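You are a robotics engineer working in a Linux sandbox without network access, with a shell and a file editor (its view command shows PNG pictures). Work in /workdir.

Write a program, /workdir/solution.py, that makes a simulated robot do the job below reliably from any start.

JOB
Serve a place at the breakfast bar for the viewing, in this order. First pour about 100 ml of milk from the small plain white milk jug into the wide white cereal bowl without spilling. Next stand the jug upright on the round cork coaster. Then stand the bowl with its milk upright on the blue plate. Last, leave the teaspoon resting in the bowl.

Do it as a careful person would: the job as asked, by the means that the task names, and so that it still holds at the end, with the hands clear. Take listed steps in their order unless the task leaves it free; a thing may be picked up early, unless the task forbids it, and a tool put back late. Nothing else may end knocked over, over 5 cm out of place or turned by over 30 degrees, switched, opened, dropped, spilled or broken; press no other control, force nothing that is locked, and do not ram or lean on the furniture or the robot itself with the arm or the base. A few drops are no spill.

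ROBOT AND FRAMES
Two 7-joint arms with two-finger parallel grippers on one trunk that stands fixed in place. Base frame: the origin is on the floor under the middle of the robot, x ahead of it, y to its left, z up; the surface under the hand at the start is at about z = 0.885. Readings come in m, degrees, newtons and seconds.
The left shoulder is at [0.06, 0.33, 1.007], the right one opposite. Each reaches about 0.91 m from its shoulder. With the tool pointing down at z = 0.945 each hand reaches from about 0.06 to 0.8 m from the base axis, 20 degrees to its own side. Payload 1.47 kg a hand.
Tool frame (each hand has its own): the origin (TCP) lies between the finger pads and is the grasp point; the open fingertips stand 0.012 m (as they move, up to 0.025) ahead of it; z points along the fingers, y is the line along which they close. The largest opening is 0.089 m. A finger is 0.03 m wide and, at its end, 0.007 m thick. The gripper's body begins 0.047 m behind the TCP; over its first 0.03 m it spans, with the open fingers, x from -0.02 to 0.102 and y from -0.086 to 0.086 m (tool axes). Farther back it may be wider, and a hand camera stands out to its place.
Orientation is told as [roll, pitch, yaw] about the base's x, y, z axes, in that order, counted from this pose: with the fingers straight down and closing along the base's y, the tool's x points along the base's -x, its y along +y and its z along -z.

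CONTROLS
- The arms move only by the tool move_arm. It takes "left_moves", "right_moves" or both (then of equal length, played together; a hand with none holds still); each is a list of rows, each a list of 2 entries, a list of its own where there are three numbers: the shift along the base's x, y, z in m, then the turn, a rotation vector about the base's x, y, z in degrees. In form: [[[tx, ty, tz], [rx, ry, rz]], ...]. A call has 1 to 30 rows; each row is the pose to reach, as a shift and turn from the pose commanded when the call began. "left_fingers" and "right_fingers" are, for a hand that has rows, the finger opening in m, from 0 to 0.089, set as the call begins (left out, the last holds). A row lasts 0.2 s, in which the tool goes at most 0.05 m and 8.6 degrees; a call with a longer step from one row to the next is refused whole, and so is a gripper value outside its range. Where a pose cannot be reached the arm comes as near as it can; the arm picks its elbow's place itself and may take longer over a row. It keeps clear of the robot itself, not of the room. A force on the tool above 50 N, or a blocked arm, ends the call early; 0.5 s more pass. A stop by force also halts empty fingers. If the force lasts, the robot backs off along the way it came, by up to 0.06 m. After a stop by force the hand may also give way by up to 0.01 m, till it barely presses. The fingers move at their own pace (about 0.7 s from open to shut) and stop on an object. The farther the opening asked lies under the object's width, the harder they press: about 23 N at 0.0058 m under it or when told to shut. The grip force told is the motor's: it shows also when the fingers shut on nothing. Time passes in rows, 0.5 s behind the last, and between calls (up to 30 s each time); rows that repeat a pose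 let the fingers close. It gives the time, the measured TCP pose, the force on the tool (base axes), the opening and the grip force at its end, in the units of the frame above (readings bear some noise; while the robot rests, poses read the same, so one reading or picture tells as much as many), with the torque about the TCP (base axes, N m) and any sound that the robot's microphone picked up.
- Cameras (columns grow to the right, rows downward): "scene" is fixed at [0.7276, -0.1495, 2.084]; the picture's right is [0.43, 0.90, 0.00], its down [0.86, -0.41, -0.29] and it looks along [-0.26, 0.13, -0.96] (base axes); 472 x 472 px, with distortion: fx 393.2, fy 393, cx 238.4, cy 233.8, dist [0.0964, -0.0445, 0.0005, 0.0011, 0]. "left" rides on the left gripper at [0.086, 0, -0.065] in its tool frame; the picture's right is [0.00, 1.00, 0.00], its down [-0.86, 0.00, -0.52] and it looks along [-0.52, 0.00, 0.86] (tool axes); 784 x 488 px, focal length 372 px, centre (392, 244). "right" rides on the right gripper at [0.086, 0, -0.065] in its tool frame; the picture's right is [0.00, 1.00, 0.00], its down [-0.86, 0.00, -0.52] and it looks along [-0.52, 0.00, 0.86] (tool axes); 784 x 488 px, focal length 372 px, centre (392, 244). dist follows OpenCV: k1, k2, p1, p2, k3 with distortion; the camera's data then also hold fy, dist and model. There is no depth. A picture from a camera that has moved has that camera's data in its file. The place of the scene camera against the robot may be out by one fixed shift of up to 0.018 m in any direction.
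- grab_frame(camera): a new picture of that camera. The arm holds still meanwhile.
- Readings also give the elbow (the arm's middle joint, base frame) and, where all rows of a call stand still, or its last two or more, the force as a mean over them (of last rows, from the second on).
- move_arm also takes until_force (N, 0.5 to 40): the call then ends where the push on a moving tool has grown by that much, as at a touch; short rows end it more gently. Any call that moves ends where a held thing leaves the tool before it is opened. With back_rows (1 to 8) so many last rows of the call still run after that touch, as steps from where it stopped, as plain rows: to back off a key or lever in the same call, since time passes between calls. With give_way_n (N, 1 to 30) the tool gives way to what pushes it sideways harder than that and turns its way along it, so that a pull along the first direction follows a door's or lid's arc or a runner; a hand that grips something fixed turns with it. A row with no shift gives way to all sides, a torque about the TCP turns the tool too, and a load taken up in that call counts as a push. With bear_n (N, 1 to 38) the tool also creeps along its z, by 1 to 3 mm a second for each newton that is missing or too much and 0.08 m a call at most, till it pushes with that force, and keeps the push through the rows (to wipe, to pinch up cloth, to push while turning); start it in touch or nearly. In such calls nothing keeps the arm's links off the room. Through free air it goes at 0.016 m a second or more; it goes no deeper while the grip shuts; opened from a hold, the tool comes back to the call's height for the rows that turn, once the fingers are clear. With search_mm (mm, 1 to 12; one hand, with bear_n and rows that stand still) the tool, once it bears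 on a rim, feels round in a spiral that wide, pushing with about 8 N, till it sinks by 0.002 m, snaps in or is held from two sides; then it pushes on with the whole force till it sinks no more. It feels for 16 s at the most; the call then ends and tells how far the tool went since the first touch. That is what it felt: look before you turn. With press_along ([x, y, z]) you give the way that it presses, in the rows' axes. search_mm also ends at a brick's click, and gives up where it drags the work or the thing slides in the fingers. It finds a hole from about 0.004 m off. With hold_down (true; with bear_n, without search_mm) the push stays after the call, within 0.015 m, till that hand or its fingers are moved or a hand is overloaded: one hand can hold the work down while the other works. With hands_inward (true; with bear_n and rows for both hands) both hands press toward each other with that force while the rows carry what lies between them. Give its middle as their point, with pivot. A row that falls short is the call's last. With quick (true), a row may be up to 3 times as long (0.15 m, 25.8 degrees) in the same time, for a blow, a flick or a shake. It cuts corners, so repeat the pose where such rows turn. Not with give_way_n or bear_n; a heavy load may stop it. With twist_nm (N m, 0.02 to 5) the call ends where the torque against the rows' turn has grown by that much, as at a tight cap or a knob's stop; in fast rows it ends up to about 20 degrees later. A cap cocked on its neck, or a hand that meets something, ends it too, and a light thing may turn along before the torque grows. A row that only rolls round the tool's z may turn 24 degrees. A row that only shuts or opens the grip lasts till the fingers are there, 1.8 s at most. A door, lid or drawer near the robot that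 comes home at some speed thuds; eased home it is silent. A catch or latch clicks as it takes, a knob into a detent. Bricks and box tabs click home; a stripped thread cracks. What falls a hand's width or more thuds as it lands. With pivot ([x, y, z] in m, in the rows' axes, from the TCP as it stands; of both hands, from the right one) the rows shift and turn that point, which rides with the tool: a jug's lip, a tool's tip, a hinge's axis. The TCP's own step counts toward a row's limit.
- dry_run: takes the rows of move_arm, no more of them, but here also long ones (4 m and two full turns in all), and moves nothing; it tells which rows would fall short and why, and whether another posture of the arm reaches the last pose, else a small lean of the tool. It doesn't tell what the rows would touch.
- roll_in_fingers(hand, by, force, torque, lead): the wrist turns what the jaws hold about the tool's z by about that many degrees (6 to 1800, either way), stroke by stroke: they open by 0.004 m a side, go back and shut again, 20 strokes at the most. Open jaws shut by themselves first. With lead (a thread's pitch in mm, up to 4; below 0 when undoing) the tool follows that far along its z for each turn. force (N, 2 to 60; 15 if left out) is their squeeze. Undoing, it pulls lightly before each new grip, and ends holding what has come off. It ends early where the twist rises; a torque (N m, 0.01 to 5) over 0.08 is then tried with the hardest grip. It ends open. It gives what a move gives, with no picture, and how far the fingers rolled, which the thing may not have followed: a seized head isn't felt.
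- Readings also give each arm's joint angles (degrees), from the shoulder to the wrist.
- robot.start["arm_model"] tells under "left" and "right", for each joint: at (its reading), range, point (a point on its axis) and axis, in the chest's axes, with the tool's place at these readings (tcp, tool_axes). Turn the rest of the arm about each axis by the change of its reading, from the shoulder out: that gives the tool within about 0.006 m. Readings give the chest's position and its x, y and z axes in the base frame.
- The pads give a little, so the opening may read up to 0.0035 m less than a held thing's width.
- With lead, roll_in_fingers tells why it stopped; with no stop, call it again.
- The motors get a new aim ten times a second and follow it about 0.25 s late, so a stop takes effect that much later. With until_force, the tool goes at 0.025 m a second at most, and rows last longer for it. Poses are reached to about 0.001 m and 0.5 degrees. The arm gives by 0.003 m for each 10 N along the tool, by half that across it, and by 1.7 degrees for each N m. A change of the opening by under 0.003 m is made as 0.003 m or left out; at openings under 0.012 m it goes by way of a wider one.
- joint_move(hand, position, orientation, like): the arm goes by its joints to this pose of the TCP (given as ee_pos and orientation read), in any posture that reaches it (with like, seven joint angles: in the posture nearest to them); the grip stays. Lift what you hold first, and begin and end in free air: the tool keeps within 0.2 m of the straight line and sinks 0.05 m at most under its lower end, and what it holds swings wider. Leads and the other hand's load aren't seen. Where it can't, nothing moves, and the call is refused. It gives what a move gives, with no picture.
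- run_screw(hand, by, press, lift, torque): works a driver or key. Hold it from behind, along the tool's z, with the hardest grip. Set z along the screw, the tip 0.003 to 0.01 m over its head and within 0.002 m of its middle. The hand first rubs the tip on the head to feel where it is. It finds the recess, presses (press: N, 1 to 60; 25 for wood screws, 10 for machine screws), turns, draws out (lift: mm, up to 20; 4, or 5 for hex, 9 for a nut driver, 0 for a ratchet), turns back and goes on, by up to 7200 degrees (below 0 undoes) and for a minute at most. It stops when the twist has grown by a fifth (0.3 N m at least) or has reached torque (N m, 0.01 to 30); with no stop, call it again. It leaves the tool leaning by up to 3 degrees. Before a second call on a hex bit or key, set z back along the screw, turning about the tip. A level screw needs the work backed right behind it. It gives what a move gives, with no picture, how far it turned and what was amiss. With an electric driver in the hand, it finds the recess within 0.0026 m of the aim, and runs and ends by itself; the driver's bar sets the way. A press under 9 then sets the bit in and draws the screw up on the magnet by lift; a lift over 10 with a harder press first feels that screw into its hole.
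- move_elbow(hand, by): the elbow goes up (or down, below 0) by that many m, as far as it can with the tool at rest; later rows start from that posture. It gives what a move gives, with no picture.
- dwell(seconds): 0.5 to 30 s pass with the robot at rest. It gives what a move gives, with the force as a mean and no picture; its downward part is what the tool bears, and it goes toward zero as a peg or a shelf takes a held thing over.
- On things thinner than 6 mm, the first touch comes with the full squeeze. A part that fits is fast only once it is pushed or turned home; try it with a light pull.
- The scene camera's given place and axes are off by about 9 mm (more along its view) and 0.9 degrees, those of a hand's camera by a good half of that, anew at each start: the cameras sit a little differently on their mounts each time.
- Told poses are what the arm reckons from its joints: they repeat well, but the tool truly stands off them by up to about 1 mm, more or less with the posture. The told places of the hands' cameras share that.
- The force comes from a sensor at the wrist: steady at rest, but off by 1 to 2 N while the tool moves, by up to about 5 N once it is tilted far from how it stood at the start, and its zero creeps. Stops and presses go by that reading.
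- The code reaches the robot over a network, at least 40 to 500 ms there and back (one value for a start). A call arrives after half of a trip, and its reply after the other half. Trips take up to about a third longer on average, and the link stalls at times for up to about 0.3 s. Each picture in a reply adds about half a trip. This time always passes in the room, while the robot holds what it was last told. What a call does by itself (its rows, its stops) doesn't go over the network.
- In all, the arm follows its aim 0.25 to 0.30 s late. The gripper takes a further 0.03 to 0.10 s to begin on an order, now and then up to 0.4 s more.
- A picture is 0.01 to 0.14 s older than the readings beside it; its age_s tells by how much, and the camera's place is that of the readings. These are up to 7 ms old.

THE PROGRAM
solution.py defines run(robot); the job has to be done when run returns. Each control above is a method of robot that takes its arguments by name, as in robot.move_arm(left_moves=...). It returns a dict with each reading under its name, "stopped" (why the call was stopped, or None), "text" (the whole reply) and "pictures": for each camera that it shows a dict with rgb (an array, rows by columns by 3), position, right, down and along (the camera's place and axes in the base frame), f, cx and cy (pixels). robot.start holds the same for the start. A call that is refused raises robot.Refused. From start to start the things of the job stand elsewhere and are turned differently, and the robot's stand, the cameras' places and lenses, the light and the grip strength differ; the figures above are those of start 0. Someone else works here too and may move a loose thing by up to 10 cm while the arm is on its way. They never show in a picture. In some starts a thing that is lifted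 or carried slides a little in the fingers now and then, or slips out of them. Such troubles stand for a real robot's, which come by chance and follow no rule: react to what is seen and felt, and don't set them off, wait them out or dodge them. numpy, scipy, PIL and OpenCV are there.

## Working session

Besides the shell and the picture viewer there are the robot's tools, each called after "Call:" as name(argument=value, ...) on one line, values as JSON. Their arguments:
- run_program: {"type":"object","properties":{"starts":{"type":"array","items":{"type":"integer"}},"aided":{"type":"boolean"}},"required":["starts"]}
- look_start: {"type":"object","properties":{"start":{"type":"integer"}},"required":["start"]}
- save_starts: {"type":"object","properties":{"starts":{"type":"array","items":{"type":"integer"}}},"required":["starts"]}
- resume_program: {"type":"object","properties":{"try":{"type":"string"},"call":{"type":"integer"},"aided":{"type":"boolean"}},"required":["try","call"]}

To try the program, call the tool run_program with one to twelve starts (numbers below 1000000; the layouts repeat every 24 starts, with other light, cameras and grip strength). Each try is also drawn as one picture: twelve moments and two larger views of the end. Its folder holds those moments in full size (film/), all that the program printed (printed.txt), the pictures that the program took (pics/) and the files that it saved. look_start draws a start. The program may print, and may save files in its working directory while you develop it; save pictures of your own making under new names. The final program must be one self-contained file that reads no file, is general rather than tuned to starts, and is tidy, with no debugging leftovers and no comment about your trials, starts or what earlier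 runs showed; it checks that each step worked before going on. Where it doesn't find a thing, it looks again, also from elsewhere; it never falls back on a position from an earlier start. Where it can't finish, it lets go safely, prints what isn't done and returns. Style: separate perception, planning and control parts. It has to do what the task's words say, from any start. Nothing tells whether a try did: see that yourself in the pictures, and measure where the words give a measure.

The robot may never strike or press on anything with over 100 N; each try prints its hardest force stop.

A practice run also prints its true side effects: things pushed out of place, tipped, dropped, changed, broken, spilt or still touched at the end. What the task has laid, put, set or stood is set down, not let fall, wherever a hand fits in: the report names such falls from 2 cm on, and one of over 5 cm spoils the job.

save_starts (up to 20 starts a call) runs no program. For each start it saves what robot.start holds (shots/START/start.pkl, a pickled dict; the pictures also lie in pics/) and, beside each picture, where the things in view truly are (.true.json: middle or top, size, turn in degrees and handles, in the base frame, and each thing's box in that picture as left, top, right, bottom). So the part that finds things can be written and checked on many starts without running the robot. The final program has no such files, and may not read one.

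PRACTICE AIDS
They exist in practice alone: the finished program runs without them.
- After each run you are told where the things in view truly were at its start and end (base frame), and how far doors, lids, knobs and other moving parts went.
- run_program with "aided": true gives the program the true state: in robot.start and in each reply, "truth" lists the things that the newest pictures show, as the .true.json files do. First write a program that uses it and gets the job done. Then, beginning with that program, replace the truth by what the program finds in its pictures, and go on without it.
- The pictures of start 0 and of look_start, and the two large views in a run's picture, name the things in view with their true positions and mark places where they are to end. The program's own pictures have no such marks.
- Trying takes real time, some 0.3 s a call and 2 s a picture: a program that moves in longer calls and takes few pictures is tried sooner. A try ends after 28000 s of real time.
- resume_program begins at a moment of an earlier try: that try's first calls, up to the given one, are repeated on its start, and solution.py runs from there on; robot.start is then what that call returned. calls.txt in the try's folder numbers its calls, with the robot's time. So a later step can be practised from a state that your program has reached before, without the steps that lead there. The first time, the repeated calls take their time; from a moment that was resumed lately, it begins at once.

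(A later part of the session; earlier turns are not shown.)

```bash
cd /workdir/dev; cat p0_head.py p1_view.py
```

```text
"""Serve a place at the breakfast bar.

Pour 100 ml of milk from the jug into the bowl, stand the jug on the coaster,
stand the bowl on the blue plate and leave the teaspoon resting in the bowl.

Parts: geometry, shapes, perception, planning, control, the job.
Lengths are in metres, angles in degrees; a pose is a 4 x 4 matrix.
"""
import copy
import itertools
from collections import namedtuple

import cv2
import numpy as np
from scipy.spatial.transform import Rotation

# =============================================================================
# Geometry
# =============================================================================

TOOL_DOWN = np.diag([-1.0, 1.0, -1.0])  # tool axes at orientation [0, 0, 0]
inv = np.linalg.inv


def pose_of(position=(0, 0, 0), axes=None):
    pose = np.eye(4)
    pose[:3, 3] = position
    if axes is not None:
        pose[:3, :3] = axes
    return pose


def shift(x=0.0, y=0.0, z=0.0):
    return pose_of((x, y, z))


def turn(axis, angle):
    return pose_of(axes=Rotation.from_euler(axis, angle, degrees=True).as_matrix())


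def about_z(angles):
    return Rotation.from_rotvec(np.outer(angles, (0, 0, 1)), degrees=True)


def standing(xy, height, heading=0.0):
    """Pose of an upright thing whose foot is at this place."""
    return shift(xy[0], xy[1], height) @ turn("z", heading)


def aimed(heading, pitch):
    """Tool pointing along a heading and pitched down, its camera on top."""
    return turn("z", heading) @ turn("y", pitch) @ pose_of(axes=[[0, 0, 1], [0, -1, 0], [1, 0, 0]])


def moved(pose, points):
    """Points (n, 3) carried by one pose or by a stack of poses."""
    return points @ np.swapaxes(pose[..., :3, :3], -1, -2) + pose[..., None, :3, 3]


def wrapped(angle):
    return (angle + 180.0) % 360.0 - 180.0


def bearing(vector):
    return np.degrees(np.arctan2(vector[..., 1], vector[..., 0]))


def heading_of(pose):
    return bearing(pose[..., :3, 0])


def tilt_of(pose):
    return np.degrees(np.arccos(np.clip(pose[2, 2], -1, 1)))


def upright(pose, height):
    """A pose that is pitched about its own y, set upright at a height."""
    return standing(pose[:2, 3], height, bearing(pose[:3, 1]) - 90)


def apart(a, b):
    """Level distance between two poses."""
    return np.linalg.norm(a[:2, 3] - b[:2, 3])


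def turned_by(a, b):
    return np.degrees(Rotation.from_matrix(a[:3, :3] @ b[:3, :3].T).magnitude())


def ring(radius, height, count):
    angle = np.linspace(-np.pi, np.pi, count, endpoint=False)
    return np.c_[radius * np.cos(angle), radius * np.sin(angle), np.full(count, height)]


def box(xs, ys, zs):
    return np.array([(x, y, z) for x in xs for y in ys for z in zs], float)


# =============================================================================
# Shapes
#
# A thing's frame has its origin in the middle of its foot, with z up.  The
# jug's x points to its spout, the spoon's x from its handle to its head.
# =============================================================================

BAR = 0.885  # height of the bar top
WORKPLACE, WORKPLACE_HALF = (0.6, 0.15), 0.75  # the square about all that the arms reach on it
ROBOT_FRONT = 0.27  # nearer than this, the robot's own body shows beside the bar
CLUTTER_HEIGHT = 0.14  # taken for other things on the bar

JUG_HEIGHT, JUG_RIM, JUG_WALL, JUG_SPOUT = 0.1, 0.0303, 0.0029, 0.0082
JUG_HANDLE = np.array([(-0.040, 0.0865), (-0.047, 0.087), (-0.054, 0.0855), (-0.0625, 0.0805),
                       (-0.067, 0.074), (-0.0686, 0.066), (-0.068, 0.0585)])  # its middle: x, z
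JUG_HANDLE_RADIUS = 0.0056
JUG_TILTS = (20, 30, 40, 50, 60, 70, 75, 80, 90, 95)
JUG_HOLDS = (215, 201, 180, 146, 96, 45, 25, 10, 0, -20)  # ml that stay in it at these tilts
BOWL_LEVELS = (0.008, 0.011, 0.017, 0.023, 0.028, 0.036, 0.05)
BOWL_RADII = (0.029, 0.0345, 0.0415, 0.047, 0.051, 0.0565, 0.064)  # inside, at these levels
BOWL_HOLDS = (0, 8, 31, 62, 94, 156, 291)  # ml up to these levels
BOWL_HEIGHT, BOWL_RIM, BOWL_WALL = 0.068, 0.0743, 0.002
COASTER_HEIGHT, COASTER_RIM = 0.006, 0.05
PLATE_HEIGHT, PLATE_RIM, PLATE_WELL = 0.0225, 0.0922, 0.013  # it lies on a larger plate
MAT_RIM = 0.17  # the place mat under the plates
SPOON_HEIGHT = 0.008

# Edges to look for: points on a line, its direction there, how far to its right
# the edge shows (for a rounded rim or handle), and the sign of the change in
# brightness from left to right (0 where that isn't known).  The right of a ring
# is its outside.
Outline = namedtuple("Outline", "points tangents sides signs")


def outline(points, side=0.0, sign=0):
    points = np.asarray(points, float)
    step = np.gradient(points, axis=0)
    return Outline(points, step / np.linalg.norm(step, axis=1, keepdims=True),
                   np.full(len(points), side), np.full(len(points), sign))


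def joined(*outlines):
    return Outline(*(np.concatenate(parts) for parts in zip(*outlines)))


def carried(pose, shape):
    return shape._replace(points=moved(pose, shape.points), tangents=shape.tangents @ pose[:3, :3].T)


def jug_rim(inset, count):
    angle = np.linspace(-180, 180, count, endpoint=False)
    radius = JUG_RIM - inset + JUG_SPOUT * np.exp(-np.abs(angle / 21.8) ** 1.5)
    return ring(radius, JUG_HEIGHT - 0.0006, count)


def jug_outline():
    along = np.linspace(0, len(JUG_HANDLE) - 1, 14)
    x, z = (np.interp(along, np.arange(len(JUG_HANDLE)), column) for column in JUG_HANDLE.T)
    return joined(outline(jug_rim(JUG_WALL, 72), sign=1),
                  *(outline(np.c_[x, 0 * x, z], side * JUG_HANDLE_RADIUS) for side in (-1, 1)))


def bowl_outline():
    rim = ring(BOWL_RIM - BOWL_WALL / 2, BOWL_HEIGHT - 0.0005, 120)
    return joined(outline(rim, -BOWL_WALL, 1), outline(rim[::2], BOWL_WALL / 2))


def spoon_outline():
    x = np.linspace(-0.066, 0.018, 28)
    stem = np.c_[x, 0 * x, np.interp(x, (-0.04, -0.01, 0.018), (0.0052, 0.01, 0.0128))]
    width = np.interp(x, (-0.06, 0.015), (0.0036, 0.0013))
    end = ring(0.0036, 0.0052, 12)[3:10] * (-1, 1, 1) - (0.065, 0, 0)
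    head = ring(1, SPOON_HEIGHT, 32)[2:-1] * (0.0226, 0.0141, 1) + (0.0464, 0, 0)
    return joined(outline(stem, width), outline(stem, -width), outline(end), outline(head))


def finger_outline():
    """Edges of the fully open fingers as the hand's camera sees them, in the tool frame."""
    edges = [np.linspace(start, end, 12) / 1000 for start, end in (
        ((10.6, 44.4, 10.8), (-11.8, 44.5, 10.8)), ((-15.5, 45.0, 7.0), (-15.6, 45.0, -12.5)),
        ((14.6, 50.3, 10.8), (14.5, 47.3, 10.8)), ((14.5, 51.8, 1.1), (14.5, 51.7, 8.9)),
        ((14.6, 53.0, -16.5), (14.6, 53.0, -7.4)))]
    return joined(*(outline(edge * (1, side, 1), sign=side) for edge in edges for side in (1, -1)))


JUG_OUTLINE, BOWL_OUTLINE = jug_outline(), bowl_outline()
SPOON_OUTLINE = spoon_outline()
COASTER_OUTLINE = outline(ring(COASTER_RIM, COASTER_HEIGHT, 72), sign=-1)
PLATE_OUTLINE = outline(ring(PLATE_RIM, PLATE_HEIGHT, 120), sign=1)
FINGER_OUTLINE = finger_outline()

# The things as upright posts, each x, radius and top in the thing's frame.
POSTS = {"jug": [(0.003, 0.038, JUG_HEIGHT), (-0.05, 0.022, 0.091)],
         "bowl": [(0, BOWL_RIM, BOWL_HEIGHT)],
         "coaster": [(0, COASTER_RIM, COASTER_HEIGHT)],
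         "plate": [(0, 0.125, 0.028), (0, MAT_RIM, 0.003)],
         "spoon": [(x, 0.025, 0.014) for x in (-0.047, 0, 0.047)]}
LOAD_RADIUS = 0.075  # nothing that is carried is wider

# The gripper's body and its camera as balls, each x, y, z and radius in the tool frame.
HAND_BALLS = np.array([(0, 0.06, -0.065, 0.028), (0, -0.06, -0.065, 0.028), (0, 0, -0.085, 0.04),
                       (0.095, 0, -0.085, 0.025), (-0.045, 0, -0.1, 0.022),
                       (0, 0, -0.15, 0.045), (0, 0, -0.22, 0.05)])
OPEN = 0.089  # widest opening of the fingers
CAMERA, SIGHT = (0.086, 0, -0.065), (-0.44, 0, 0.9)  # its place, and a line from there past the fingers
ARM_RADIUS = 0.06
MAST = (-0.09, 0.0, 0.04, 2.0)  # x, y, radius, top
OWN_COLUMN, PARKED_ARM = (0.07, 1.09), (0.11, 1.45)  # radius and top about a shoulder


# Points whose hull covers a thing.
HULLS = {"jug": np.r_[jug_rim(-0.001, 36), ring(0.036, 0.038, 24), ring(0.027, 0, 24)],
         "bowl": np.r_[ring(0.077, BOWL_HEIGHT, 36), ring(0.068, 0.038, 36), ring(0.045, 0.008, 24)],
         "spoon": box((-0.075, 0.07), (-0.008, 0.008), (0, 0.014))}


def finger_hulls(gap):
    """Points whose hulls cover the two fingers, in the tool frame."""
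    tip = np.interp(gap, (0, 0.057, 0.089), (0.025, 0.022, 0.012))
    finger = np.r_[box((-0.016, 0.016), (gap / 2, gap / 2 + 0.009), (tip,)),
                   box((-0.017, 0.017), (gap / 2, gap / 2 + 0.016), (tip - 0.025,)),
                   box((-0.019, 0.019), (gap / 2, gap / 2 + 0.035), (tip - 0.055,))]
    return finger, finger * (1, -1, 1)


# =============================================================================
# Perception
# =============================================================================

Sighting = namedtuple("Sighting", "pose score")
SEARCH = 0.14  # how far from its last place a thing is looked for
FAINT = 0.006  # slope, a pixel, of an edge that only just shows


class View:
    """A picture together with the place of the camera that took it."""

    def __init__(self, picture, correction=np.eye(4)):
        told = pose_of(picture["position"],
                       np.c_[picture["right"], picture["down"], picture["along"]])
        self.camera = told @ correction
        self.focal = np.array([picture["f"], picture.get("fy", picture["f"])])
        self.centre = np.array([picture["cx"], picture["cy"]]) - 0.5
        self.distortion = picture.get("dist")
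        rgb = cv2.GaussianBlur(picture["rgb"].astype(np.float32), (0, 0), 0.8)
        grey = rgb.mean(axis=2)
        white = np.median(rgb[grey >= np.percentile(grey, 60)], axis=0)
        logs = np.log(rgb / white.astype(np.float32) + 0.05)
        self.light = logs.mean(axis=2)  # log of the brightness: near 0 on the bar
        self.warmth = logs[..., 0] - logs[..., 2]  # red against blue: near 0 on white
        self.clear = np.ones(grey.shape, np.uint8)  # 0 where something hides the bar

    def pixels(self, points):
        local = (points - self.camera[:3, 3]) @ self.camera[:3, :3]
        flat = np.clip(local[..., :2] / np.maximum(local[..., 2:], 1e-3), -3, 3)
        if self.distortion is not None:
            k1, k2, p1, p2, k3 = self.distortion
            x, y = flat[..., 0], flat[..., 1]
            r = np.minimum(x * x + y * y, 1.5)
            gain = 1 + k1 * r + k2 * r ** 2 + k3 * r ** 3
            flat = np.stack([x * gain + 2 * p1 * x * y + p2 * (r + 2 * x * x),
                             y * gain + p1 * (r + 2 * y * y) + 2 * p2 * x * y], -1)
        return flat * self.focal + self.centre

    def hide(self, points, margin=6):
        """Leave out of every search what the hull of these points covers."""
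        hull = cv2.convexHull(np.round(self.pixels(points)).astype(np.int32))
        cv2.fillConvexPoly(self.clear, hull, 0)
        cv2.polylines(self.clear, [hull], True, 0, 2 * margin)

    def sample(self, image, pixels):
        pixels = pixels.astype(np.float32)
        return cv2.remap(image, pixels[..., 0], pixels[..., 1], cv2.INTER_LINEAR,
                         borderMode=cv2.BORDER_REPLICATE)

    def shows(self, pixels):
        pixels = pixels.astype(np.float32)
        return cv2.remap(self.clear, pixels[..., 0], pixels[..., 1], cv2.INTER_NEAREST) > 0

    def grain(self, points):
        """Length that one pixel covers at each point."""
        return np.maximum((points - self.camera[:3, 3]) @ self.camera[:3, 2], 0.05) / self.focal[0]

    def coarsened(self, point, grain=0.0007):
        """This view with pixels that cover no less than a given length at a point."""
        scale = self.grain(point) / grain
        if scale > 0.9:
            return self
        view = copy.copy(self)
        view.light, view.warmth = (
            cv2.resize(cv2.GaussianBlur(image, (0, 0), 0.7 / scale), None, fx=scale, fy=scale)
            for image in (self.light, self.warmth))
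        view.clear = cv2.resize(self.clear, None, fx=scale, fy=scale, interpolation=cv2.INTER_NEAREST)
        view.focal, view.centre = self.focal * scale, (self.centre + 0.5) * scale - 0.5
        return view


class Plan:
    """A view redrawn from above on a level plane: rows run along y, columns along x."""

    def __init__(self, view, centre, half, height, cell):
        steps = np.arange(-round(half / cell), round(half / cell) + 1) * cell
        xy = np.stack(np.meshgrid(steps + centre[0], steps + centre[1]), -1)
        points = np.dstack([xy, np.full(xy.shape[:2], height)])
        pixels = view.pixels(points)
        seen = view.shows(pixels)
        x, y, width, depth = cv2.boundingRect(seen.astype(np.uint8))
        part = np.s_[y:y + max(depth, 1), x:x + max(width, 1)]
        self.view, self.cell, self.xy, self.pixels = view, cell, xy[part], pixels[part]
        self.seen = seen[part].astype(np.float32)
        self.blur = 0.5 * cell / np.median(view.grain(points[part]))
        self.light, self.warmth = self.drawn(view.light), self.drawn(view.warmth)

    def drawn(self, image):
        image = cv2.GaussianBlur(image, (0, 0), self.blur) if self.blur > 0.7 else image
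        return self.view.sample(image, self.pixels)

    def offsets(self, reach):
        steps = np.arange(-round(reach / self.cell), round(reach / self.cell) + 1) * self.cell
        return np.meshgrid(steps, steps)

    def mean_under(self, image, kernel, least=0.35):
        """Mean of the image under a kernel at each place; NaN where too little is seen."""
        kernel = kernel.astype(np.float32) / kernel.sum()
        share = correlate(self.seen, kernel)
        total = correlate(image * self.seen, kernel)
        return np.where(share > least, total / np.maximum(share, 1e-3), np.nan)

    def band(self, inner, outer):
        distance = np.hypot(*self.offsets(outer))
        return (distance >= inner) & (distance <= outer)

    def roundness(self, image, radius, sign=0):
        """How well edges, faint or strong, lie along a circle about each place.

        With a sign, only edges count where the image rises (1) or falls (-1) outward.
        """
        gx, gy = slopes(image - cv2.GaussianBlur(image, (0, 0), 3))
        size = np.sqrt(gx * gx + gy * gy + 0.01 ** 2)
        gx, gy = gx * self.seen / size, gy * self.seen / size
        x, y = self.offsets(radius + 3 * self.cell)
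        kernel = np.exp(-0.5 * ((np.hypot(x, y) - radius) / (0.8 * self.cell)) ** 2)
        kernel /= kernel.sum()
        angle = np.arctan2(y, x)
        if sign:
            gx, gy = sign * gx, sign * gy
        else:
            gx, gy, angle = gx * gx - gy * gy, 2 * gx * gy, 2 * angle
        total = correlate(gx, kernel * np.cos(angle)) + correlate(gy, kernel * np.sin(angle))
        return total / np.maximum(correlate(self.seen, kernel), 0.6)

    def peaks(self, score, count, spacing):
        """Places of the highest scores, as (row, column)."""
        score = np.nan_to_num(score, nan=-np.inf)
        found = []
        while len(found) < count and score.max() > -np.inf:
            index = np.unravel_index(score.argmax(), score.shape)
            found.append(index)
            score = np.where(np.linalg.norm(self.xy - self.xy[index], axis=2) < spacing,
                             -np.inf, score)
        return found


def slopes(image):
    return [cv2.Sobel(image, cv2.CV_32F, *order) / 8 for order in ((1, 0), (0, 1))]


def correlate(image, kernel):
    return cv2.filter2D(image.astype(np.float32), -1, kernel.astype(np.float32),
                        borderType=cv2.BORDER_CONSTANT)


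def projected(view, shape, pose):
    """Pixels of an outline at one pose or at many, and the directions along and across it."""
    points = moved(pose, shape.points)
    at = view.pixels(points)
    along = view.pixels(moved(pose, shape.points + 1e-4 * shape.tangents)) - at
    along /= np.linalg.norm(along, axis=-1, keepdims=True) + 1e-12
    across = np.stack([-along[..., 1], along[..., 0]], -1)
    return at + across * (shape.sides / view.grain(points))[..., None], along, across


def edge_profiles(view, image, shape, pose, offsets):
    """At offsets in pixels across each point of an outline: the image's slope, how surely
    that is an edge that runs along the outline, and whether the view shows the place."""
    at, along, across = (part[..., None, :] for part in projected(view, shape, pose))
    probes = at + offsets[:, None] * across
    rows = (-1, len(shape.points) * len(offsets), 2)
    patch = np.array([[view.sample(image, (probes + a * along + b * across).reshape(rows))
                       for b in (-0.75, 0.75)] for a in (-1.5, 0.0, 1.5)]).reshape((3, 2) + probes.shape[:-1])
    slope, slant = (patch[:, 1] - patch[:, 0]).mean(axis=0) / 1.5, (patch[2] - patch[0]).mean(axis=0) / 3
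    slope = np.where(shape.signs[:, None] == 0, np.abs(slope), slope * shape.signs[:, None])
    sure = (np.maximum(slope, 0) ** 2 - 2 * slant ** 2) / (slope ** 2 + 2 * slant ** 2 + FAINT ** 2)
    return slope, sure, view.shows(probes.reshape(rows)).reshape(slope.shape)


def edge_score(view, image, shape, poses, slack=(0.0,), least=0.6):
    """Share of an outline that lies on edges; less where under the least share of it shows."""
    _, sure, seen = edge_profiles(view, image, shape, poses, np.array(slack))
    seen = seen.all(axis=-1)
    return (sure.max(axis=-1) * seen).sum(axis=-1) / np.maximum(seen.sum(axis=-1), least * len(shape.points))


def nudged(pose, step):
    return pose @ pose_of(step[:3], Rotation.from_rotvec(step[3:], degrees=True).as_matrix())


def fit_outline(view, image, shape, pose, play, spans, least=0.6):
    """Pull an outline onto the edges of an image.

    play tells how far the pose may be off, along and about its own axes; spans
    are the distances in pixels over which each round looks for edges.
    """
    play = np.asarray(play, float)
    state = np.zeros(6)  # in units of play
    for span in spans:
        offsets = np.linspace(-span, span, 4 * int(np.ceil(span)) + 1)
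        now = nudged(pose, state * play)
        slope, sure, seen = edge_profiles(view, image, shape, now, offsets)
        sure = np.maximum(sure, 0) * seen
        best = (slope * sure * np.exp(-0.5 * (offsets / span) ** 2))[:, 1:-1].argmax(axis=1) + 1
        rows = np.arange(len(best))
        low, top, high = (slope[rows, best + i] for i in (-1, 0, 1))
        bend = np.minimum(low - 2 * top + high, -1e-6)
        miss = offsets[best] + np.clip((low - high) / (2 * bend), -1, 1) * (offsets[1] - offsets[0])
        at, _, across = projected(view, shape, now)
        trials = np.array([nudged(pose, (state + 1e-3 * unit) * play) for unit in np.eye(6)])
        rates = ((projected(view, shape, trials)[0] - at) * across).sum(axis=2).T / 1e-3
        step = np.zeros(6)
        for scale in (span, span / 2, span / 3, span / 3):
            weight = sure[rows, best] / (1 + ((miss - rates @ step) / scale) ** 2) ** 2
            step = np.linalg.solve(rates.T * weight @ rates + np.eye(6), rates.T * weight @ miss - state)
        state += step
    pose = nudged(pose, state * play)
    return Sighting(pose, edge_score(view, image, shape, pose, (-0.6, 0.6), least))
```

```bash
cd /workdir/dev; cat p2_find.py
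```

```text
def calibrate_camera(view, tool):
    """How the hand's camera truly sits, from where its open fingers show."""
    shape = carried(inv(view.camera) @ tool, FINGER_OUTLINE)
    side, depth = np.linspace(-0.011, 0.011, 23), np.linspace(-0.02, 0.02, 17)
    poses = view.camera @ np.array([shift(*step) for step in box(side, side, depth)])
    soft = cv2.GaussianBlur(view.light, (0, 0), 2.5) * 0.1
    start = poses[edge_score(view, soft, shape, poses).argmax()]
    fit = fit_outline(view, view.light, shape, start, [0.004] * 3 + [0.3] * 3, (8, 5, 3, 2, 2))
    return Sighting(inv(fit.pose) @ view.camera, fit.score)


def best_of(sightings):
    return max(sightings, key=lambda sighting: sighting.score, default=Sighting(None, 0.0))


def find_disc(view, last, half, shape, tinted):
    """Likely places of a round thing on the bar that differs in colour from what lies about it."""
    radius, height, sign = np.hypot(*shape.points[0, :2]), BAR + shape.points[0, 2], shape.signs[0]
    plan = Plan(view, last[:2, 3], half + radius, height, 0.003)
    inside = plan.mean_under(tinted(plan.warmth), plan.band(0.8 * radius, radius - 0.003), 0.15)
    outside = plan.mean_under(tinted(plan.warmth), plan.band(radius + 0.006, radius + 0.02), 0.15)
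    tint = np.maximum(inside - outside, 0)
    found = []
    for index in plan.peaks(plan.roundness(plan.warmth, radius, sign) * tint, 2, radius):
        pose = standing(plan.xy[index], BAR)
        near = view.coarsened(pose[:3, 3], 0.001)
        fit = fit_outline(near, near.warmth, shape, pose, [0.005, 0.005, 0, 0, 0, 0], (5, 3), 0.4)
        found.append(Sighting(fit.pose, fit.score * np.sqrt(tint[index])))
    return found


def find_coaster(view, last, half):
    return best_of(find_disc(view, last, half, COASTER_OUTLINE, lambda warmth: warmth > 0.3))


def find_plate(view, last, half):
    return best_of(find_disc(view, last, half, PLATE_OUTLINE, lambda warmth: warmth < -0.12))


def fit_white(view, shape, poses, play, gain=1.0):
    """The best of some poses of a white thing, pulled onto its edges."""
    near = view.coarsened(moved(poses[0], shape.points).mean(axis=0))
    pose = poses[edge_score(near, gain * near.light, shape, poses, least=1).argmax()]
    fit = fit_outline(near, gain * near.light, shape, pose, play, (3, 2, 1.5), 0.75)
    inside = near.pixels(moved(fit.pose, shape.points[shape.signs > 0] * (0.85, 0.85, 1)))[None]
    white = ((near.sample(near.light, inside) > -1.0) & (np.abs(near.sample(near.warmth, inside) - 0.08) < 0.25))
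    return Sighting(fit.pose, fit.score * np.mean(white | ~near.shows(inside)) ** 2)


def rim_places(view, last, half, radius, height, count):
    """Places about which a light rim lies round a darker hollow; and the last place."""
    plan = Plan(view, last[:2, 3], half + radius, last[2, 3] + height, 0.0015)
    white = (plan.light > -1.0) & (np.abs(plan.warmth - 0.08) < 0.25)
    score = plan.roundness(plan.light, radius, 1) * plan.mean_under(white, plan.band(0.7 * radius, radius), 0.2) ** 2
    return [last[:2, 3]] + [plan.xy[index] for index in plan.peaks(score, count, 0.005)]


def find_bowl(view, last, half):
    steps = np.linspace(-0.003, 0.003, 7)
    trials = np.array([shift(*step) for step in box(steps, steps, [0])])
    return best_of([fit_white(view, BOWL_OUTLINE, standing(place, last[2, 3]) @ trials, [0.003, 0.003, 0.0005, 0, 0, 0])
                    for place in rim_places(view, last, half, BOWL_RIM - 1.5 * BOWL_WALL, BOWL_HEIGHT, 3)])


def find_jug(view, last, half):
    steps = np.linspace(-0.002, 0.002, 5)
    trials = np.array([standing(xy, 0, heading) for xy in box(steps, steps, [0]) for heading in range(0, 360, 8)])
    return best_of([fit_white(view, JUG_OUTLINE, standing(place, last[2, 3], heading_of(last)) @ trials, [0.003, 0.003, 0.0005, 0, 0, 5], 0.5)
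                    for place in rim_places(view, last, half, JUG_RIM - JUG_WALL, JUG_HEIGHT, 5)])


def spoon_matches(plan, headings):
    """For each heading and place, how nearly sharp edges on the smooth bar have the spoon's shape."""
    sharp = plan.drawn(np.clip(np.hypot(*slopes(plan.view.light)) / 0.04 - 0.7, 0, 1))
    rough = np.maximum(sharp, np.clip(-plan.light / 0.3 - 1.2, 0, 1))
    sharp = cv2.dilate(sharp, np.ones((3, 3), np.uint8))
    x, y = plan.offsets(0.09)
    scores = []
    for heading in np.radians(headings):
        along, across = np.cos(heading) * x + np.sin(heading) * y, np.cos(heading) * y - np.sin(heading) * x
        head = (np.hypot((along - 0.046) / 0.023, across / 0.0145) - 1) * 0.0145
        stem = np.hypot(np.maximum(np.abs(along + 0.022) - 0.044, 0), across) - 0.003
        beside = np.minimum(head, stem)
        parts = [plan.mean_under(sharp, part, 0.3)
                 for part in (stem < 0, (head < 0.002) & (across > 0.009), (head < 0.002) & (across < -0.009))]
        around = (beside > 0.007) * (beside < 0.018) * (1 + 8 * (np.abs(across) < 0.005))
        scores.append(np.min(parts, axis=0) - 1.5 * plan.mean_under(rough, around, 0.3))
    return np.nan_to_num(np.array(scores), nan=-2)


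def fit_spoon(view, rough):
    trials = np.array([standing(xy, 0, heading) for heading in range(-6, 7, 2)
                       for xy in box(np.linspace(-0.009, 0.009, 7), np.linspace(-0.0045, 0.0045, 7), [0])])
    near = view.coarsened(rough[:3, 3], 0.001)
    dim = 0.3 * near.light
    pose = rough @ trials[edge_score(near, dim, SPOON_OUTLINE, rough @ trials, least=1).argmax()]
    return fit_outline(near, dim, SPOON_OUTLINE, pose, [0.003, 0.003, 0, 0, 0, 3], (2.5, 1.5), 0.8)


def find_spoon(view, last, half):
    plan = Plan(view.coarsened(last[:3, 3], 0.001), last[:2, 3], half + 0.09, BAR + SPOON_HEIGHT, 0.003)
    headings = np.arange(0, 360, 8)
    matches = spoon_matches(plan, headings)
    best = matches.max(axis=0)
    roughs = [standing(plan.xy[index], BAR, headings[matches[(..., *index)].argmax()])
              for index in plan.peaks(best, 3, 0.05)]
    found = []
    for rough in [standing(last[:2, 3], BAR, heading_of(last))] + roughs:
        fit = fit_spoon(view, rough)
        near = np.linalg.norm(plan.xy - fit.pose[:2, 3], axis=2) < 0.008
        alike = np.abs(wrapped(headings - heading_of(fit.pose))) < 8
        found.append(Sighting(fit.pose, fit.score * matches[alike][:, near].max(initial=0)))
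    return best_of(found)


# How a thing is found, and the least scores to trust: anywhere, and near its last place.
Finder = namedtuple("Finder", "find anywhere nearby")
FINDERS = {"jug": Finder(find_jug, 0.66, 0.6), "bowl": Finder(find_bowl, 0.58, 0.36),
           "coaster": Finder(find_coaster, 0.75, 0.45), "plate": Finder(find_plate, 0.7, 0.4),
           "spoon": Finder(find_spoon, 0.53, 0.43)}


def find_near(view, name, last):
    """The pose of a thing near its last one, or None."""
    sighting = FINDERS[name].find(view, last, SEARCH)
    return sighting.pose if sighting.score > FINDERS[name].nearby else None


def find_close_up(view, shape, pose):
    """A thing's pose, in a view so close that only a part of it shows; None if it has shifted."""
    near = view.coarsened(moved(pose, shape.points).mean(axis=0), 0.001)
    fit = fit_outline(near, 0.4 * near.light, shape, pose, [0.003, 0.003, 0, 0, 0, 3], (4, 2.5, 1.5), 0.25)
    return fit.pose if fit.score > 0.42 else None


def find_held_jug(view, last, tool):
    """The pose of the jug in the fingers, where it may have swung, sagged or slid; or None."""
    near = view.coarsened(moved(last, JUG_OUTLINE.points).mean(axis=0), 0.001)
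    dim, pinch = 0.4 * near.light, pose_of(tool[:3, 3], last[:3, :3])
    swings = np.array([tool @ turn("y", angle) @ inv(tool) for angle in range(-24, 25, 4)])
    sags = np.array([pinch @ shift(0, y, z) @ turn("y", angle) @ inv(pinch)
                     for angle, y, z in box(range(-15, 19, 3), (-0.004, 0, 0.004), (0, -0.004, -0.008))])
    poses = (swings[:, None] @ sags @ last).reshape(-1, 4, 4)
    scores = edge_score(near, dim, JUG_OUTLINE, poses, (-1, 1), 0.45)
    starts = [last, *poses[np.argsort(-scores)[:4]]]
    best = best_of(fit_outline(near, dim, carried(inv(pinch) @ last, JUG_OUTLINE), start @ inv(last) @ pinch,
                               [0.002, 0.003, 0.003, 4, 4, 3], (3, 2, 1.5), 0.45) for start in starts)
    return best.pose @ inv(pinch) @ last if best.score > 0.55 else None


def find_all(views, names):
    """The best pose that any of the views gives for each of some things, where it can be trusted."""
    found = {}
    for name in names:
        best = best_of(FINDERS[name].find(view, standing(WORKPLACE, BAR), WORKPLACE_HALF) for view in views)
        if best.score > FINDERS[name].anywhere:
            found[name] = best.pose
    return found


def milk_edge(view, bowl):
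    """The level in the bowl at which a creamy disc ends, and how clearly that shows."""
    levels = np.arange(0.0115, 0.046, 0.00025)
    discs = np.array([shift(z=level) @ np.diag([radius, radius, 1, 1])
                      for level, radius in zip(levels, np.interp(levels, BOWL_LEVELS, BOWL_RADII))])
    cream = cv2.GaussianBlur(view.warmth + 0.3 * view.light, (0, 0), 1.0) * 0.5
    circle, steps = outline(ring(1, 0, 90), sign=-1), np.linspace(-0.003, 0.003, 9)
    scores = np.max([edge_score(view, cream, circle, bowl @ shift(*step) @ discs)
                     for step in box(steps, steps, [0])], axis=0)
    return levels[scores.argmax()], scores.max()


def milk_in(view, bowl):
    """Millilitres in the bowl, or None if no milk shows."""
    level, score = milk_edge(view, bowl)
    return np.interp(level, BOWL_LEVELS, BOWL_HOLDS) if score > 0.4 else None


def streak_in(view, bowl):
    """The contrast of a thin thing, dark or bright, that crosses the bowl's inside toward its rim."""
    near = view.coarsened(bowl[:3, 3] + (0, 0, BOWL_HEIGHT), 0.001)
    pixels = near.pixels(np.array([moved(bowl, ring(radius, BOWL_HEIGHT, 400))
                                   for radius in np.linspace(0.04, 0.066, 14)]))
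    light, seen = near.sample(near.light, pixels), near.shows(pixels)
    before, after = (light - np.roll(light, step, axis=1) for step in (8, -8))
    streak = np.maximum(np.minimum(before, after), -np.maximum(before, after))
    return np.median((streak * seen).max(axis=1))


def disc(radius, cell):
    size = 2 * round(radius / cell) + 1
    return cv2.getStructuringElement(cv2.MORPH_ELLIPSE, (size, size))


def bar_masks(views, xy, cell):
    """At places on the bar: whether only edges show there, and whether the plain bar does."""
    points = np.dstack([xy, np.full(xy.shape[:2], BAR)])
    edged, empty, plain = np.zeros((3, *xy.shape[:2]), bool)
    for view in views:
        pixels = view.pixels(points)
        slope = np.hypot(*slopes(cv2.GaussianBlur(view.light, (0, 0), 1.2)))
        slope = view.sample(cv2.dilate(slope, np.ones((5, 5), np.uint8)), pixels)
        smooth = view.shows(pixels) & (slope < 0.03)
        _, labels, sizes, _ = cv2.connectedComponentsWithStats(smooth.astype(np.uint8), connectivity=4)
        wide = smooth & (sizes[labels, cv2.CC_STAT_AREA] * cell ** 2 > 0.04)
        edged |= view.shows(pixels) & (slope > 0.05)
        empty |= wide
        plain |= wide & (view.sample(view.light, pixels) > -0.3)
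    return edged & ~empty & (xy[..., 0] > ROBOT_FRONT), plain


def map_bar(views, poses):
    """Where other things stand, as posts (x, y, radius, top), and places where the bar is bare."""
    cell = 0.005
    steps = np.arange(-WORKPLACE_HALF, WORKPLACE_HALF, cell)
    xy = np.stack(np.meshgrid(steps, steps), -1) + WORKPLACE
    edged, plain = bar_masks(views, xy, cell)
    for name, pose in poses.items():
        for x, radius, _ in POSTS[name]:
            edged &= np.linalg.norm(xy - (pose @ shift(x))[:2, 3], axis=2) > radius + 0.015
    solid = edged.astype(np.uint8)
    for operation, radius in ((cv2.MORPH_CLOSE, 0.03), (cv2.MORPH_OPEN, 0.03), (cv2.MORPH_CLOSE, 0.1)):
        solid = cv2.morphologyEx(solid, operation, disc(radius, cell))
    for contour in cv2.findContours(solid, cv2.RETR_EXTERNAL, cv2.CHAIN_APPROX_SIMPLE)[0]:
        cv2.fillConvexPoly(solid, cv2.convexHull(contour), 1)
    inward = cell * cv2.distanceTransform(solid, cv2.DIST_L2, 3)
    tops = BAR + np.minimum(0.06 + 1.5 * inward, CLUTTER_HEIGHT)
    clutter = np.dstack([xy, np.full(solid.shape, 0.028), tops])[::8, ::8][solid[::8, ::8] > 0]
    bare = cv2.erode((plain & (solid == 0)).astype(np.uint8), disc(LOAD_RADIUS, cell))
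    return clutter, xy[::4, ::4][bare[::4, ::4] > 0]
```

```bash
cd /workdir/dev; cat p3_plan.py p4_plan.py
```

```text
# =============================================================================
# Planning
# =============================================================================

REGRASP = 3.0  # cost of setting a thing down and taking it anew
LIFT = 0.02  # how far a load is kept above what it passes over
MARGIN = 0.03  # and how far to the side of what it passes by
FAR_LOOK, NEAR_LOOK = 0.13, 0.06  # distances, along the tool, of the looks before a grasp

VIEW_HEIGHT = BAR + 0.26  # of the camera on the hand that holds the jug

# A manner of holding: the opening to come and go with, and the least and the
# greatest gap of the fingers on the thing.
Style = namedtuple("Style", "opening gaps")
BY_HANDLE, BY_NECK = Style(0.03, (0.008, 0.022)), Style(OPEN, (0.052, 0.07))
BY_RIM, BY_STEM = Style(0.04, (0.003, 0.022)), Style(0.03, (0.002, 0.014))
# A way to hold a thing: the tool's pose in the thing's frame, and how much it is disliked.
Hold = namedtuple("Hold", "hand style grip cost")
# What a thing is taken for: series of poses to choose one from, what each costs, the
# style that they need, a point to look at first, and an aim to go on to in the same hold.
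Aim = namedtuple("Aim", "goals costs style target afterwards", defaults=(None, None))
Handling = namedtuple("Handling", "hold goal stopover")


class Chain:
    """Kinematics of one arm, for stacks of poses."""

    READY = np.radians([0, 0, 0, 90, 0, 90, 0])  # elbow up, tool down, camera outward

    def __init__(self, start, hand):
        model = start["arm_model"][hand]
        chest = pose_of(start["chest position"], np.transpose(start["chest axes"]))
        axes = np.array(model["axis"]) @ chest[:3, :3].T
        self.axes = axes / np.linalg.norm(axes, axis=1, keepdims=True)
        self.points = moved(chest, np.array(model["point"]))
        self.shoulder = self.points[0]
        self.zero, self.limits = np.radians(model["at"]), np.radians(model["range"]).T
        self.tool = chest @ pose_of(
            model["tcp"], Rotation.from_matrix(np.transpose(model["tool_axes"])).as_matrix())
        self.twists = np.zeros((7, 4, 4))
        self.twists[:, :3, :3] = np.cross(np.eye(3), self.axes[:, None])
        self.twists[:, :3, 3] = np.cross(self.points, self.axes)

    def forward(self, joints):
        """Tool poses, and a point on each joint's axis and that axis."""
        frame = np.tile(np.eye(4), (len(joints), 1, 1))
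        points, axes = [], []
        for angle, twist, point, axis in zip((joints - self.zero).T[..., None, None],
                                             self.twists, self.points, self.axes):
            points.append(frame[:, :3, :3] @ point + frame[:, :3, 3])
            axes.append(frame[:, :3, :3] @ axis)
            frame = frame @ (np.eye(4) + np.sin(angle) * twist + (1 - np.cos(angle)) * (twist @ twist))
        return frame @ self.tool, np.stack(points, 1), np.stack(axes, 1)

    def solve(self, poses, joints, rounds):
        """Joint angles brought nearer to the poses, and how far off they were last."""
        for _ in range(rounds):
            tool, points, axes = self.forward(joints)
            spin = np.cross(tool[:, :3, :3], poses[:, :3, :3], axis=1).sum(axis=2) / 2
            error = np.c_[poses[:, :3, 3] - tool[:, :3, 3], 0.3 * spin]
            rates = np.concatenate([np.cross(axes, tool[:, None, :3, 3] - points), 0.3 * axes], 2)
            damped = np.swapaxes(rates, 1, 2) @ rates + 2e-4 * np.eye(6)
            step = (rates @ np.linalg.solve(damped, error[..., None]))[..., 0]
            step *= 0.4 / np.maximum(np.abs(step).max(axis=1, keepdims=True), 0.4)
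            joints = np.clip(joints + step, *self.limits)
        return joints, np.linalg.norm(error, axis=1)

    def coordinates(self, poses):
        """Poses as radius, bearing and height about the shoulder, then twist and lean.

        Along a straight line in these the arm swings round its shoulder, and a
        thing that is held upright at both ends stays upright.
        """
        offset = poses[:, :3, 3] - self.shoulder
        rotation = Rotation.from_matrix(poses[:, :3, :3] @ aimed(0, 90)[:3, :3].T)
        quaternion = rotation.as_quat()
        heading = 2 * bearing(quaternion[:, [3, 2]])
        lean = (about_z(-heading) * rotation).as_rotvec(degrees=True)
        return np.c_[np.hypot(*offset[:, :2].T), bearing(offset), offset[:, 2],
                     wrapped(heading - bearing(offset)), lean[:, :2]]

    def poses_at(self, coordinates):
        radius, around, height, twist = coordinates[:, :4].T
        lean = Rotation.from_rotvec(np.c_[coordinates[:, 4:], 0 * radius], degrees=True)
        poses = np.tile(np.eye(4), (len(radius), 1, 1))
        poses[:, :3, :3] = (about_z(around + twist) * lean).as_matrix() @ aimed(0, 90)[:3, :3]
        poses[:, :3, 3] = self.shoulder + about_z(around).apply(np.c_[radius, 0 * radius, height])
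        return poses

    def arc(self, *poses):
        """The way through some poses, as a function of shares from 0 to 1."""
        marks = self.coordinates(np.array(poses))
        steps = np.linalg.norm(np.diff(marks, axis=0) * (1, 0.008, 1, 0.004, 0.004, 0.004), axis=1)
        at = np.r_[0, np.cumsum(steps + 1e-9)]
        return lambda shares: self.poses_at(
            np.transpose([np.interp(shares * at[-1], at, column) for column in marks.T]))

    def postures(self, poses):
        """Joint angles in which the arm comes to each pose from its ready posture."""
        last = self.coordinates(poses)
        joints = np.tile(self.READY, (len(poses), 1))
        joints[:, 0] = np.radians(last[:, 1]) * self.axes[0, 2]
        first = self.coordinates(self.forward(joints)[0])
        for share in np.linspace(0, 1, 9)[1:]:
            joints, _ = self.solve(self.poses_at(first + share * (last - first)), joints, 2)
        return self.solve(poses, joints, 6)


def ramp(value, easy, hard):
    """0 where a value is easy, rising to 1 where it is hard, and on beyond that."""
    return np.maximum((value - easy) / (hard - easy), 0)


def clearance(balls, radii, posts):
    """Least distance of balls (n, k, 3) from upright posts, given as x, y, radius, top."""
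    least = np.full(len(balls), np.inf)
    for x, y, radius, top in posts:
        level = np.maximum(np.hypot(balls[..., 0] - x, balls[..., 1] - y) - radius, 0)
        least = np.minimum(least, (np.hypot(level, np.maximum(balls[..., 2] - top, 0)) - radii).min(axis=1))
    return least


def roof(places, radius, posts):
    """Height of the highest post within a radius of each place."""
    near = np.linalg.norm(places[..., None, :2] - posts[:, :2], axis=-1) < posts[:, 2] + radius
    return np.where(near, posts[:, 3], BAR).max(axis=-1, initial=BAR)


class Layout:
    """What is known of the bar: the job's things, other things, and where it is bare."""

    def __init__(self, poses, clutter, bare):
        self.poses, self.clutter, self.bare = poses, clutter, bare
        self.among = cv2.convexHull(np.array([pose[:2, 3] for pose in poses.values()], np.float32))

    def posts(self, without):
        return np.array([(*moved(pose, np.array([[x, 0, 0]]))[0, :2], radius, pose[2, 3] + top)
                         for name, pose in self.poses.items() if name != without
                         for x, radius, top in POSTS[name]])

    def all_posts(self, without):
        return np.r_[self.posts(without), self.clutter]

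    def beyond(self, places):
        """How far places lie outside the part that is surely on the bar: that among the job's things."""
        return np.array([max(-cv2.pointPolygonTest(self.among, tuple(place), True), 0) for place in places])

    def free_places(self, name):
        """Bare places for a thing."""
        free = roof(self.bare, LOAD_RADIUS + 0.01, self.all_posts(name)) <= BAR
        return self.bare[free & (self.beyond(self.bare) == 0)]

    def stopovers(self, name):
        """Poses in which to stand a thing for a new hold: where it is, near that, and farther off."""
        here, places = self.poses[name][:2, 3], self.free_places(name)
        places = [here, *spread(places[np.linalg.norm(places - here, axis=1) < 0.2], 4), *spread(places, 5)]
        return np.array([standing(place, BAR, heading) for place in places for heading in range(0, 360, 15)])


class Planner:
    """Chooses arms, grips and ways."""

    def __init__(self, chains):
        self.chains = chains
        self.shunned = []

    def shun(self, hand, pose, cost):
        """Make a tool pose dearer that the arm has failed to get to."""
        self.shunned.append((hand, pose, cost))

    def strain(self, hand, poses, posts=(), clutter=()):
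        """How awkward each tool pose is for an arm; infinite where it can't be taken."""
        chain, shape, poses = self.chains[hand], poses.shape[:-2], poses.reshape(-1, 4, 4)
        joints, miss = chain.postures(poses)
        points = chain.forward(joints)[1]
        elbow, wrist = points[:, 3], points[:, 4]
        spare = np.degrees(np.minimum(joints - chain.limits[0], chain.limits[1] - joints)).min(axis=1)
        balls = np.concatenate([moved(poses, HAND_BALLS[:, :3]),
                                np.stack([wrist, 0.7 * wrist + 0.3 * elbow, elbow], 1)], 1)
        radii = np.r_[HAND_BALLS[:, 3], [ARM_RADIUS] * 3]
        robot = [MAST] + [(*other.shoulder[:2], *(OWN_COLUMN if other is chain else PARKED_ARM))
                          for other in self.chains.values()]
        needs = np.array([ramp(spare, 30, 4),
                          ramp(np.abs(chain.coordinates(poses)[:, 3]), 150, 168),
                          ramp(np.linalg.norm(wrist - chain.shoulder, axis=1), 0.58, 0.647),
                          ramp(clearance(balls, radii, robot), 0.06, 0.005),
                          ramp(clearance(balls, radii, [(0, 0, 2, BAR), *posts]), 0.03, 0.003)])
        cost = 2.5 * (needs ** 3).sum(axis=0) + ramp(clearance(balls, radii, clutter), 0.02, -0.01) ** 2
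        cost += ((joints - chain.READY)[:, [2, 4, 6]] ** 2).sum(axis=1) / 10
        for other, pose, extra in self.shunned:
            cost += extra * (other == hand) * (np.linalg.norm((poses - pose) * (1, 1, 1, 12), axis=(1, 2)) < 0.5)
        return np.where((miss < 0.002) & (needs.max(axis=0) < 1), cost, np.inf).reshape(shape)

    def hold_costs(self, holds, tools, layout, name):
        """Cost of each hold (columns) for each series of tool poses that it gives (rows)."""
        return np.transpose([self.strain(hold.hand, tools(hold.grip), layout.posts(name), layout.clutter).max(axis=1)
                             for hold in holds])

    def aim_costs(self, holds, aim, layout, name):
        """Cost of each hold (columns) for each goal of an aim (rows)."""
        def tools(grip):
            poses = aim.goals @ grip
            return poses if aim.target is None else np.hstack([poses, viewing(poses[:, :1], aim.target)])

        suited = [hold.style is aim.style for hold in holds]
        costs = np.full((len(aim.goals), len(holds)), np.inf)
        costs[:, suited] = self.hold_costs(itertools.compress(holds, suited), tools, layout, name)
        if aim.afterwards:
            costs += np.minimum(self.aim_costs(holds, aim.afterwards, layout, name).min(axis=0), 2 * REGRASP)
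        return costs + aim.costs[:, None]

    def handling(self, kind, layout, aim, held=None):
        """The hold to take a thing with, and either its goal or where to set it down for a new hold."""
        pose = layout.poses[kind.name]
        holds = [Hold(hand, *grip) for hand in self.chains for grip in kind.grips]
        extra = np.array([hold.cost for hold in holds] + [np.inf] * bool(held))
        if held:
            holds, first = holds + [held], np.r_[np.full(len(holds), np.inf), 0]
        else:
            first = extra + self.hold_costs(holds, lambda grip: approach(pose[None], grip), layout, kind.name)[0]
        goal_costs = self.aim_costs(holds, aim, layout, kind.name)
        direct = goal_costs.min(axis=0)
        best = (first + direct).argmin()
        plan, cost = Handling(holds[best], goal_costs[:, best].argmin(), None), (first + direct)[best]
        if cost > first.min() + direct.min() + REGRASP:
            stops = layout.stopovers(kind.name)
            effort = np.array([6 * apart(stop, pose) + turned_by(stop, pose) / 120 for stop in stops])
            stop_costs = self.hold_costs(holds, lambda grip: approach(stops, grip), layout, kind.name)
            to_go = direct
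            for _ in range(2):
                via = stop_costs + (effort + (stop_costs + extra + to_go).min(axis=1))[:, None] + REGRASP
                to_go = np.minimum(direct, via.min(axis=0))
            stop, best = np.unravel_index((first + via).argmin(), via.shape)
            if first[best] + via[stop, best] < cost:
                plan, cost = Handling(holds[best], None, stops[stop]), first[best] + via[stop, best]
        return plan if np.isfinite(cost) else None

    def raised(self, hand, pose, height):
        """A tool pose lifted to a height, and drawn toward the shoulder as far as that needs."""
        chain = self.chains[hand]
        pulls = np.array([0, 0.015, 0.03, 0.06, 0.1, 0.15, 0.2, -0.05, -0.1])
        coordinates = np.repeat(chain.coordinates(pose[None]), len(pulls), 0)
        coordinates[:, 0] -= pulls
        coordinates[:, 2] += max(height - pose[2, 3], 0)
        poses = chain.poses_at(coordinates)
        return poses[(self.strain(hand, poses) + 20 * np.abs(pulls)).argmin()]

    def overlook(self, hand, pose, height):
        """A tool pose at a height from which the hand's camera looks down on a thing."""
        heading = bearing(pose[:3, 3] - self.chains[hand].shoulder)
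        return self.raised(hand, standing(pose[:2, 3], height, heading) @ shift(-0.05) @ aimed(0, 54), height)

    def low_way(self, name, layout, hold, start, goal):
        """Tool poses that take a load to a goal, round or just over the things between."""
        shares, posts = np.linspace(0, 1, 33), layout.all_posts(name)
        direct = self.chains[hold.hand].arc(start, goal)(shares)
        bows = [(0, 0, 0)] + [bow for size in (0.05, 0.1, 0.16, 0.23) for bow in ring(size, 0, 8)]
        ways = np.repeat(direct[None], len(bows), 0)
        ways[..., :3, 3] += np.sin(np.pi * shares)[:, None] ** 0.8 * np.array(bows)[:, None]
        costs = []
        for way in ways:
            load, balls = way @ inv(hold.grip), moved(way, HAND_BALLS[:, :3])
            floor = np.max([roof((load @ shift(x))[:, :3, 3], radius + MARGIN, posts)
                            for x, radius, _ in POSTS[name]], axis=0)
            for_hand = roof(balls, ARM_RADIUS, posts) + HAND_BALLS[:, 3] + 0.01 - balls[..., 2]
            lowest = way[:, 2, 3] + np.maximum(floor + LIFT - load[:, 2, 3], for_hand.max(axis=1))
            steps = np.linalg.norm(np.diff(way[:, :2, 3], axis=0, prepend=way[:1, :2, 3]), axis=1)
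            along = np.cumsum(steps)
            heights = np.r_[start[2, 3], lowest[1:-1], goal[2, 3]]
            slopes_down = np.maximum(heights, lowest) - np.abs(along[:, None] - along)
            way[:, 2, 3] = slopes_down.max(axis=1)
            drop = way[:, 2, 3] - hold.grip[2, 3] - BAR
            costs.append(steps @ (1 + (drop / LIFT) ** 2 + 10 * layout.beyond(load[:, :2, 3])))
        costs = costs + np.minimum(self.strain(hold.hand, ways[:, ::4]).max(axis=1), 100)
        return [*ways[costs.argmin()], goal]

    def resting_place(self, name, layout, hold, tool):
        """The easiest pose in which a load can be stood on the bare bar, or None."""
        now = tool @ inv(hold.grip)
        poses = np.array([standing(place, BAR, heading_of(now) + change)
                          for place in spread(layout.free_places(name), 30) for change in (0, 45, -45, 90, -90)])
        if not len(poses):
            return None
        costs = self.hold_costs([hold], lambda grip: approach(poses, grip), layout, name)[:, 0]
        costs += np.linalg.norm(poses - now, axis=(1, 2))
        return poses[costs.argmin()] if np.isfinite(costs.min()) else None


def is_near(pose, other):
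    return apart(pose, other) < 0.015 and abs(wrapped(heading_of(pose) - heading_of(other))) < 12


def parking_pose(chain):
    side = np.sign(chain.shoulder[1])
    return shift(*chain.shoulder + (0.02, 0.35 * side, 0.24)) @ aimed(90 * side, 80)


def survey_poses(chain, side_step):
    """Poses from which a hand looks down on the far and on the near part of its half of the bar."""
    side = np.sign(chain.shoulder[1])
    return [shift(0.6, 0.18 * side + side_step / 2, BAR + 0.43) @ aimed(0, 54),
            shift(0.32, 0.3 * side + side_step, BAR + 0.44) @ aimed(0, 69)]


def approach(poses, grip):
    """For each pose of a thing, the tool's poses at the first look and at the grasp."""
    return np.stack([poses @ grip @ shift(z=-FAR_LOOK), poses @ grip], 1)


def viewing(tools, point):
    """Tool poses, shifted to where the hand's camera sees a point past the fingers and the jug."""
    sight, shifted = tools[..., :3, :3] @ SIGHT, tools.copy()
    camera = point + sight * (VIEW_HEIGHT - point[2]) / sight[..., 2:]
    shifted[..., :3, 3] = camera - tools[..., :3, :3] @ CAMERA
    return shifted


def spread(places, count):
    """A few of the places, far from each other."""
    if len(places) <= count:
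        return places
    chosen = [places[np.linalg.norm(places - places.mean(axis=0), axis=1).argmin()]]
    while len(chosen) < count:
        chosen.append(places[np.linalg.norm(places[:, None] - chosen, axis=2).min(axis=1).argmax()])
    return np.array(chosen)


def jug_grips():
    """From the side, one finger through the handle, on which the jug stays if the grip gives.

    Where no arm reaches that, the jug is first turned or fetched by its neck.
    """
    grips = [(BY_HANDLE, shift(-0.0665, 0, 0.062) @ aimed(side, pitch) @ shift(z=-0.004), cost)
             for side in (90, -90) for pitch, cost in ((18, 0.0), (24, 0.3), (12, 0.6))]
    for side, skew in box((0, 180), (0, 20, -20, 40, -40), [0])[:, :2]:
        for pitch, cost in ((43, 0.5), (33, 1.0), (20, 2.0)):
            grip = turn("z", side + skew) @ shift(-0.009, 0, 0.099) @ aimed(0, pitch)
            grips.append((BY_NECK, grip, cost + (skew / 30) ** 2))
    return grips


def bowl_grips():
    """A pinch on the rim, along the wall."""
    return [(BY_RIM, turn("z", side) @ shift(0.0735, 0, 0.0615) @ turn("y", 20) @ aimed(facing, 90), 0.0)
            for side in range(0, 360, 15) for facing in (-90, 90)]


def spoon_grips():
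    """Across the handle from above, leaning where the reach needs it."""
    grips = []
    for facing, along, across in box((180, 0), (0, -15, 15, -30, 30), (0, -14, 14, -26, 26)):
        tool = turn("y", along) @ turn("x", across) @ aimed(facing, 90)
        lowest = np.abs(tool[2, :2]) @ (0.015, 0.022)  # from the fingertips' middle to their corner
        cost = (along / 25) ** 2 + (across / 14) ** 2 + 0.5 * (facing == 0)
        grips.append((BY_STEM, shift(-0.02, 0, lowest) @ tool @ shift(z=-0.0245), cost))
    return grips


def pouring(bowl, heading, tilt):
    """Pose of the jug at a tilt, its lip as low over the bowl as its belly lets it be."""
    behind, height = (np.interp(tilt, (0, 30, 55, 90), values)
                      for values in ((0.05, 0.035, 0.022, 0.02), (0.125, 0.1, 0.058, 0.04)))
    return (standing(bowl[:2, 3], bowl[2, 3] + BOWL_HEIGHT + height, heading) @ shift(-behind)
            @ turn("y", tilt) @ shift(-0.036, 0, -JUG_HEIGHT))


def tilt_for(rest):
    """The tilt at which so many ml stay in the jug."""
    return np.interp(-rest, np.negative(JUG_HOLDS), JUG_TILTS)


def standing_goals(base, height, slack):
    """Poses on the middle of a base and, at a cost, a little off it."""
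    offsets = np.r_[[[0, 0, 0]], ring(slack, 0, 6)] if slack else np.zeros((1, 3))
    goals = np.array([standing(base[:2, 3] + offset[:2], base[2, 3] + height, heading)
                      for offset in offsets for heading in range(0, 360, 15)])
    return np.stack([goals, shift(z=LIFT) @ goals], 1), np.repeat(2.0 * offsets.any(axis=1), 24)


def aim_to_pour(layout):
    bowl = layout.poses["bowl"]
    goals = np.array([[pouring(bowl, heading, tilt) for tilt in (0, 30, 60, 90)] for heading in range(0, 360, 15)])
    return Aim(goals, np.zeros(len(goals)), BY_HANDLE, bowl[:3, 3] + (0, 0, 0.03), aim_at_coaster(layout))


def aim_at_coaster(layout):
    coaster = layout.poses["coaster"]
    return Aim(*standing_goals(coaster, COASTER_HEIGHT, 0.012), BY_HANDLE, coaster[:3, 3])


def aim_at_plate(layout):
    return Aim(*standing_goals(layout.poses["plate"], PLATE_WELL, 0), BY_RIM)


def aim_into_bowl(layout):
    """The spoon with its head on the bowl's floor and its handle just over the rim; and level above that."""
    bowl = layout.poses["bowl"]
    heads = np.array([standing(bowl[:2, 3], bowl[2, 3], heading) for heading in range(0, 360, 15)])
    resting = heads @ shift(0, 0, 0.016) @ turn("y", 38) @ shift(-0.046)
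    above = heads @ shift(-0.03, 0, BOWL_HEIGHT + 0.05)
    return Aim(np.stack([resting, above], 1), np.zeros(len(heads)), BY_STEM)
```

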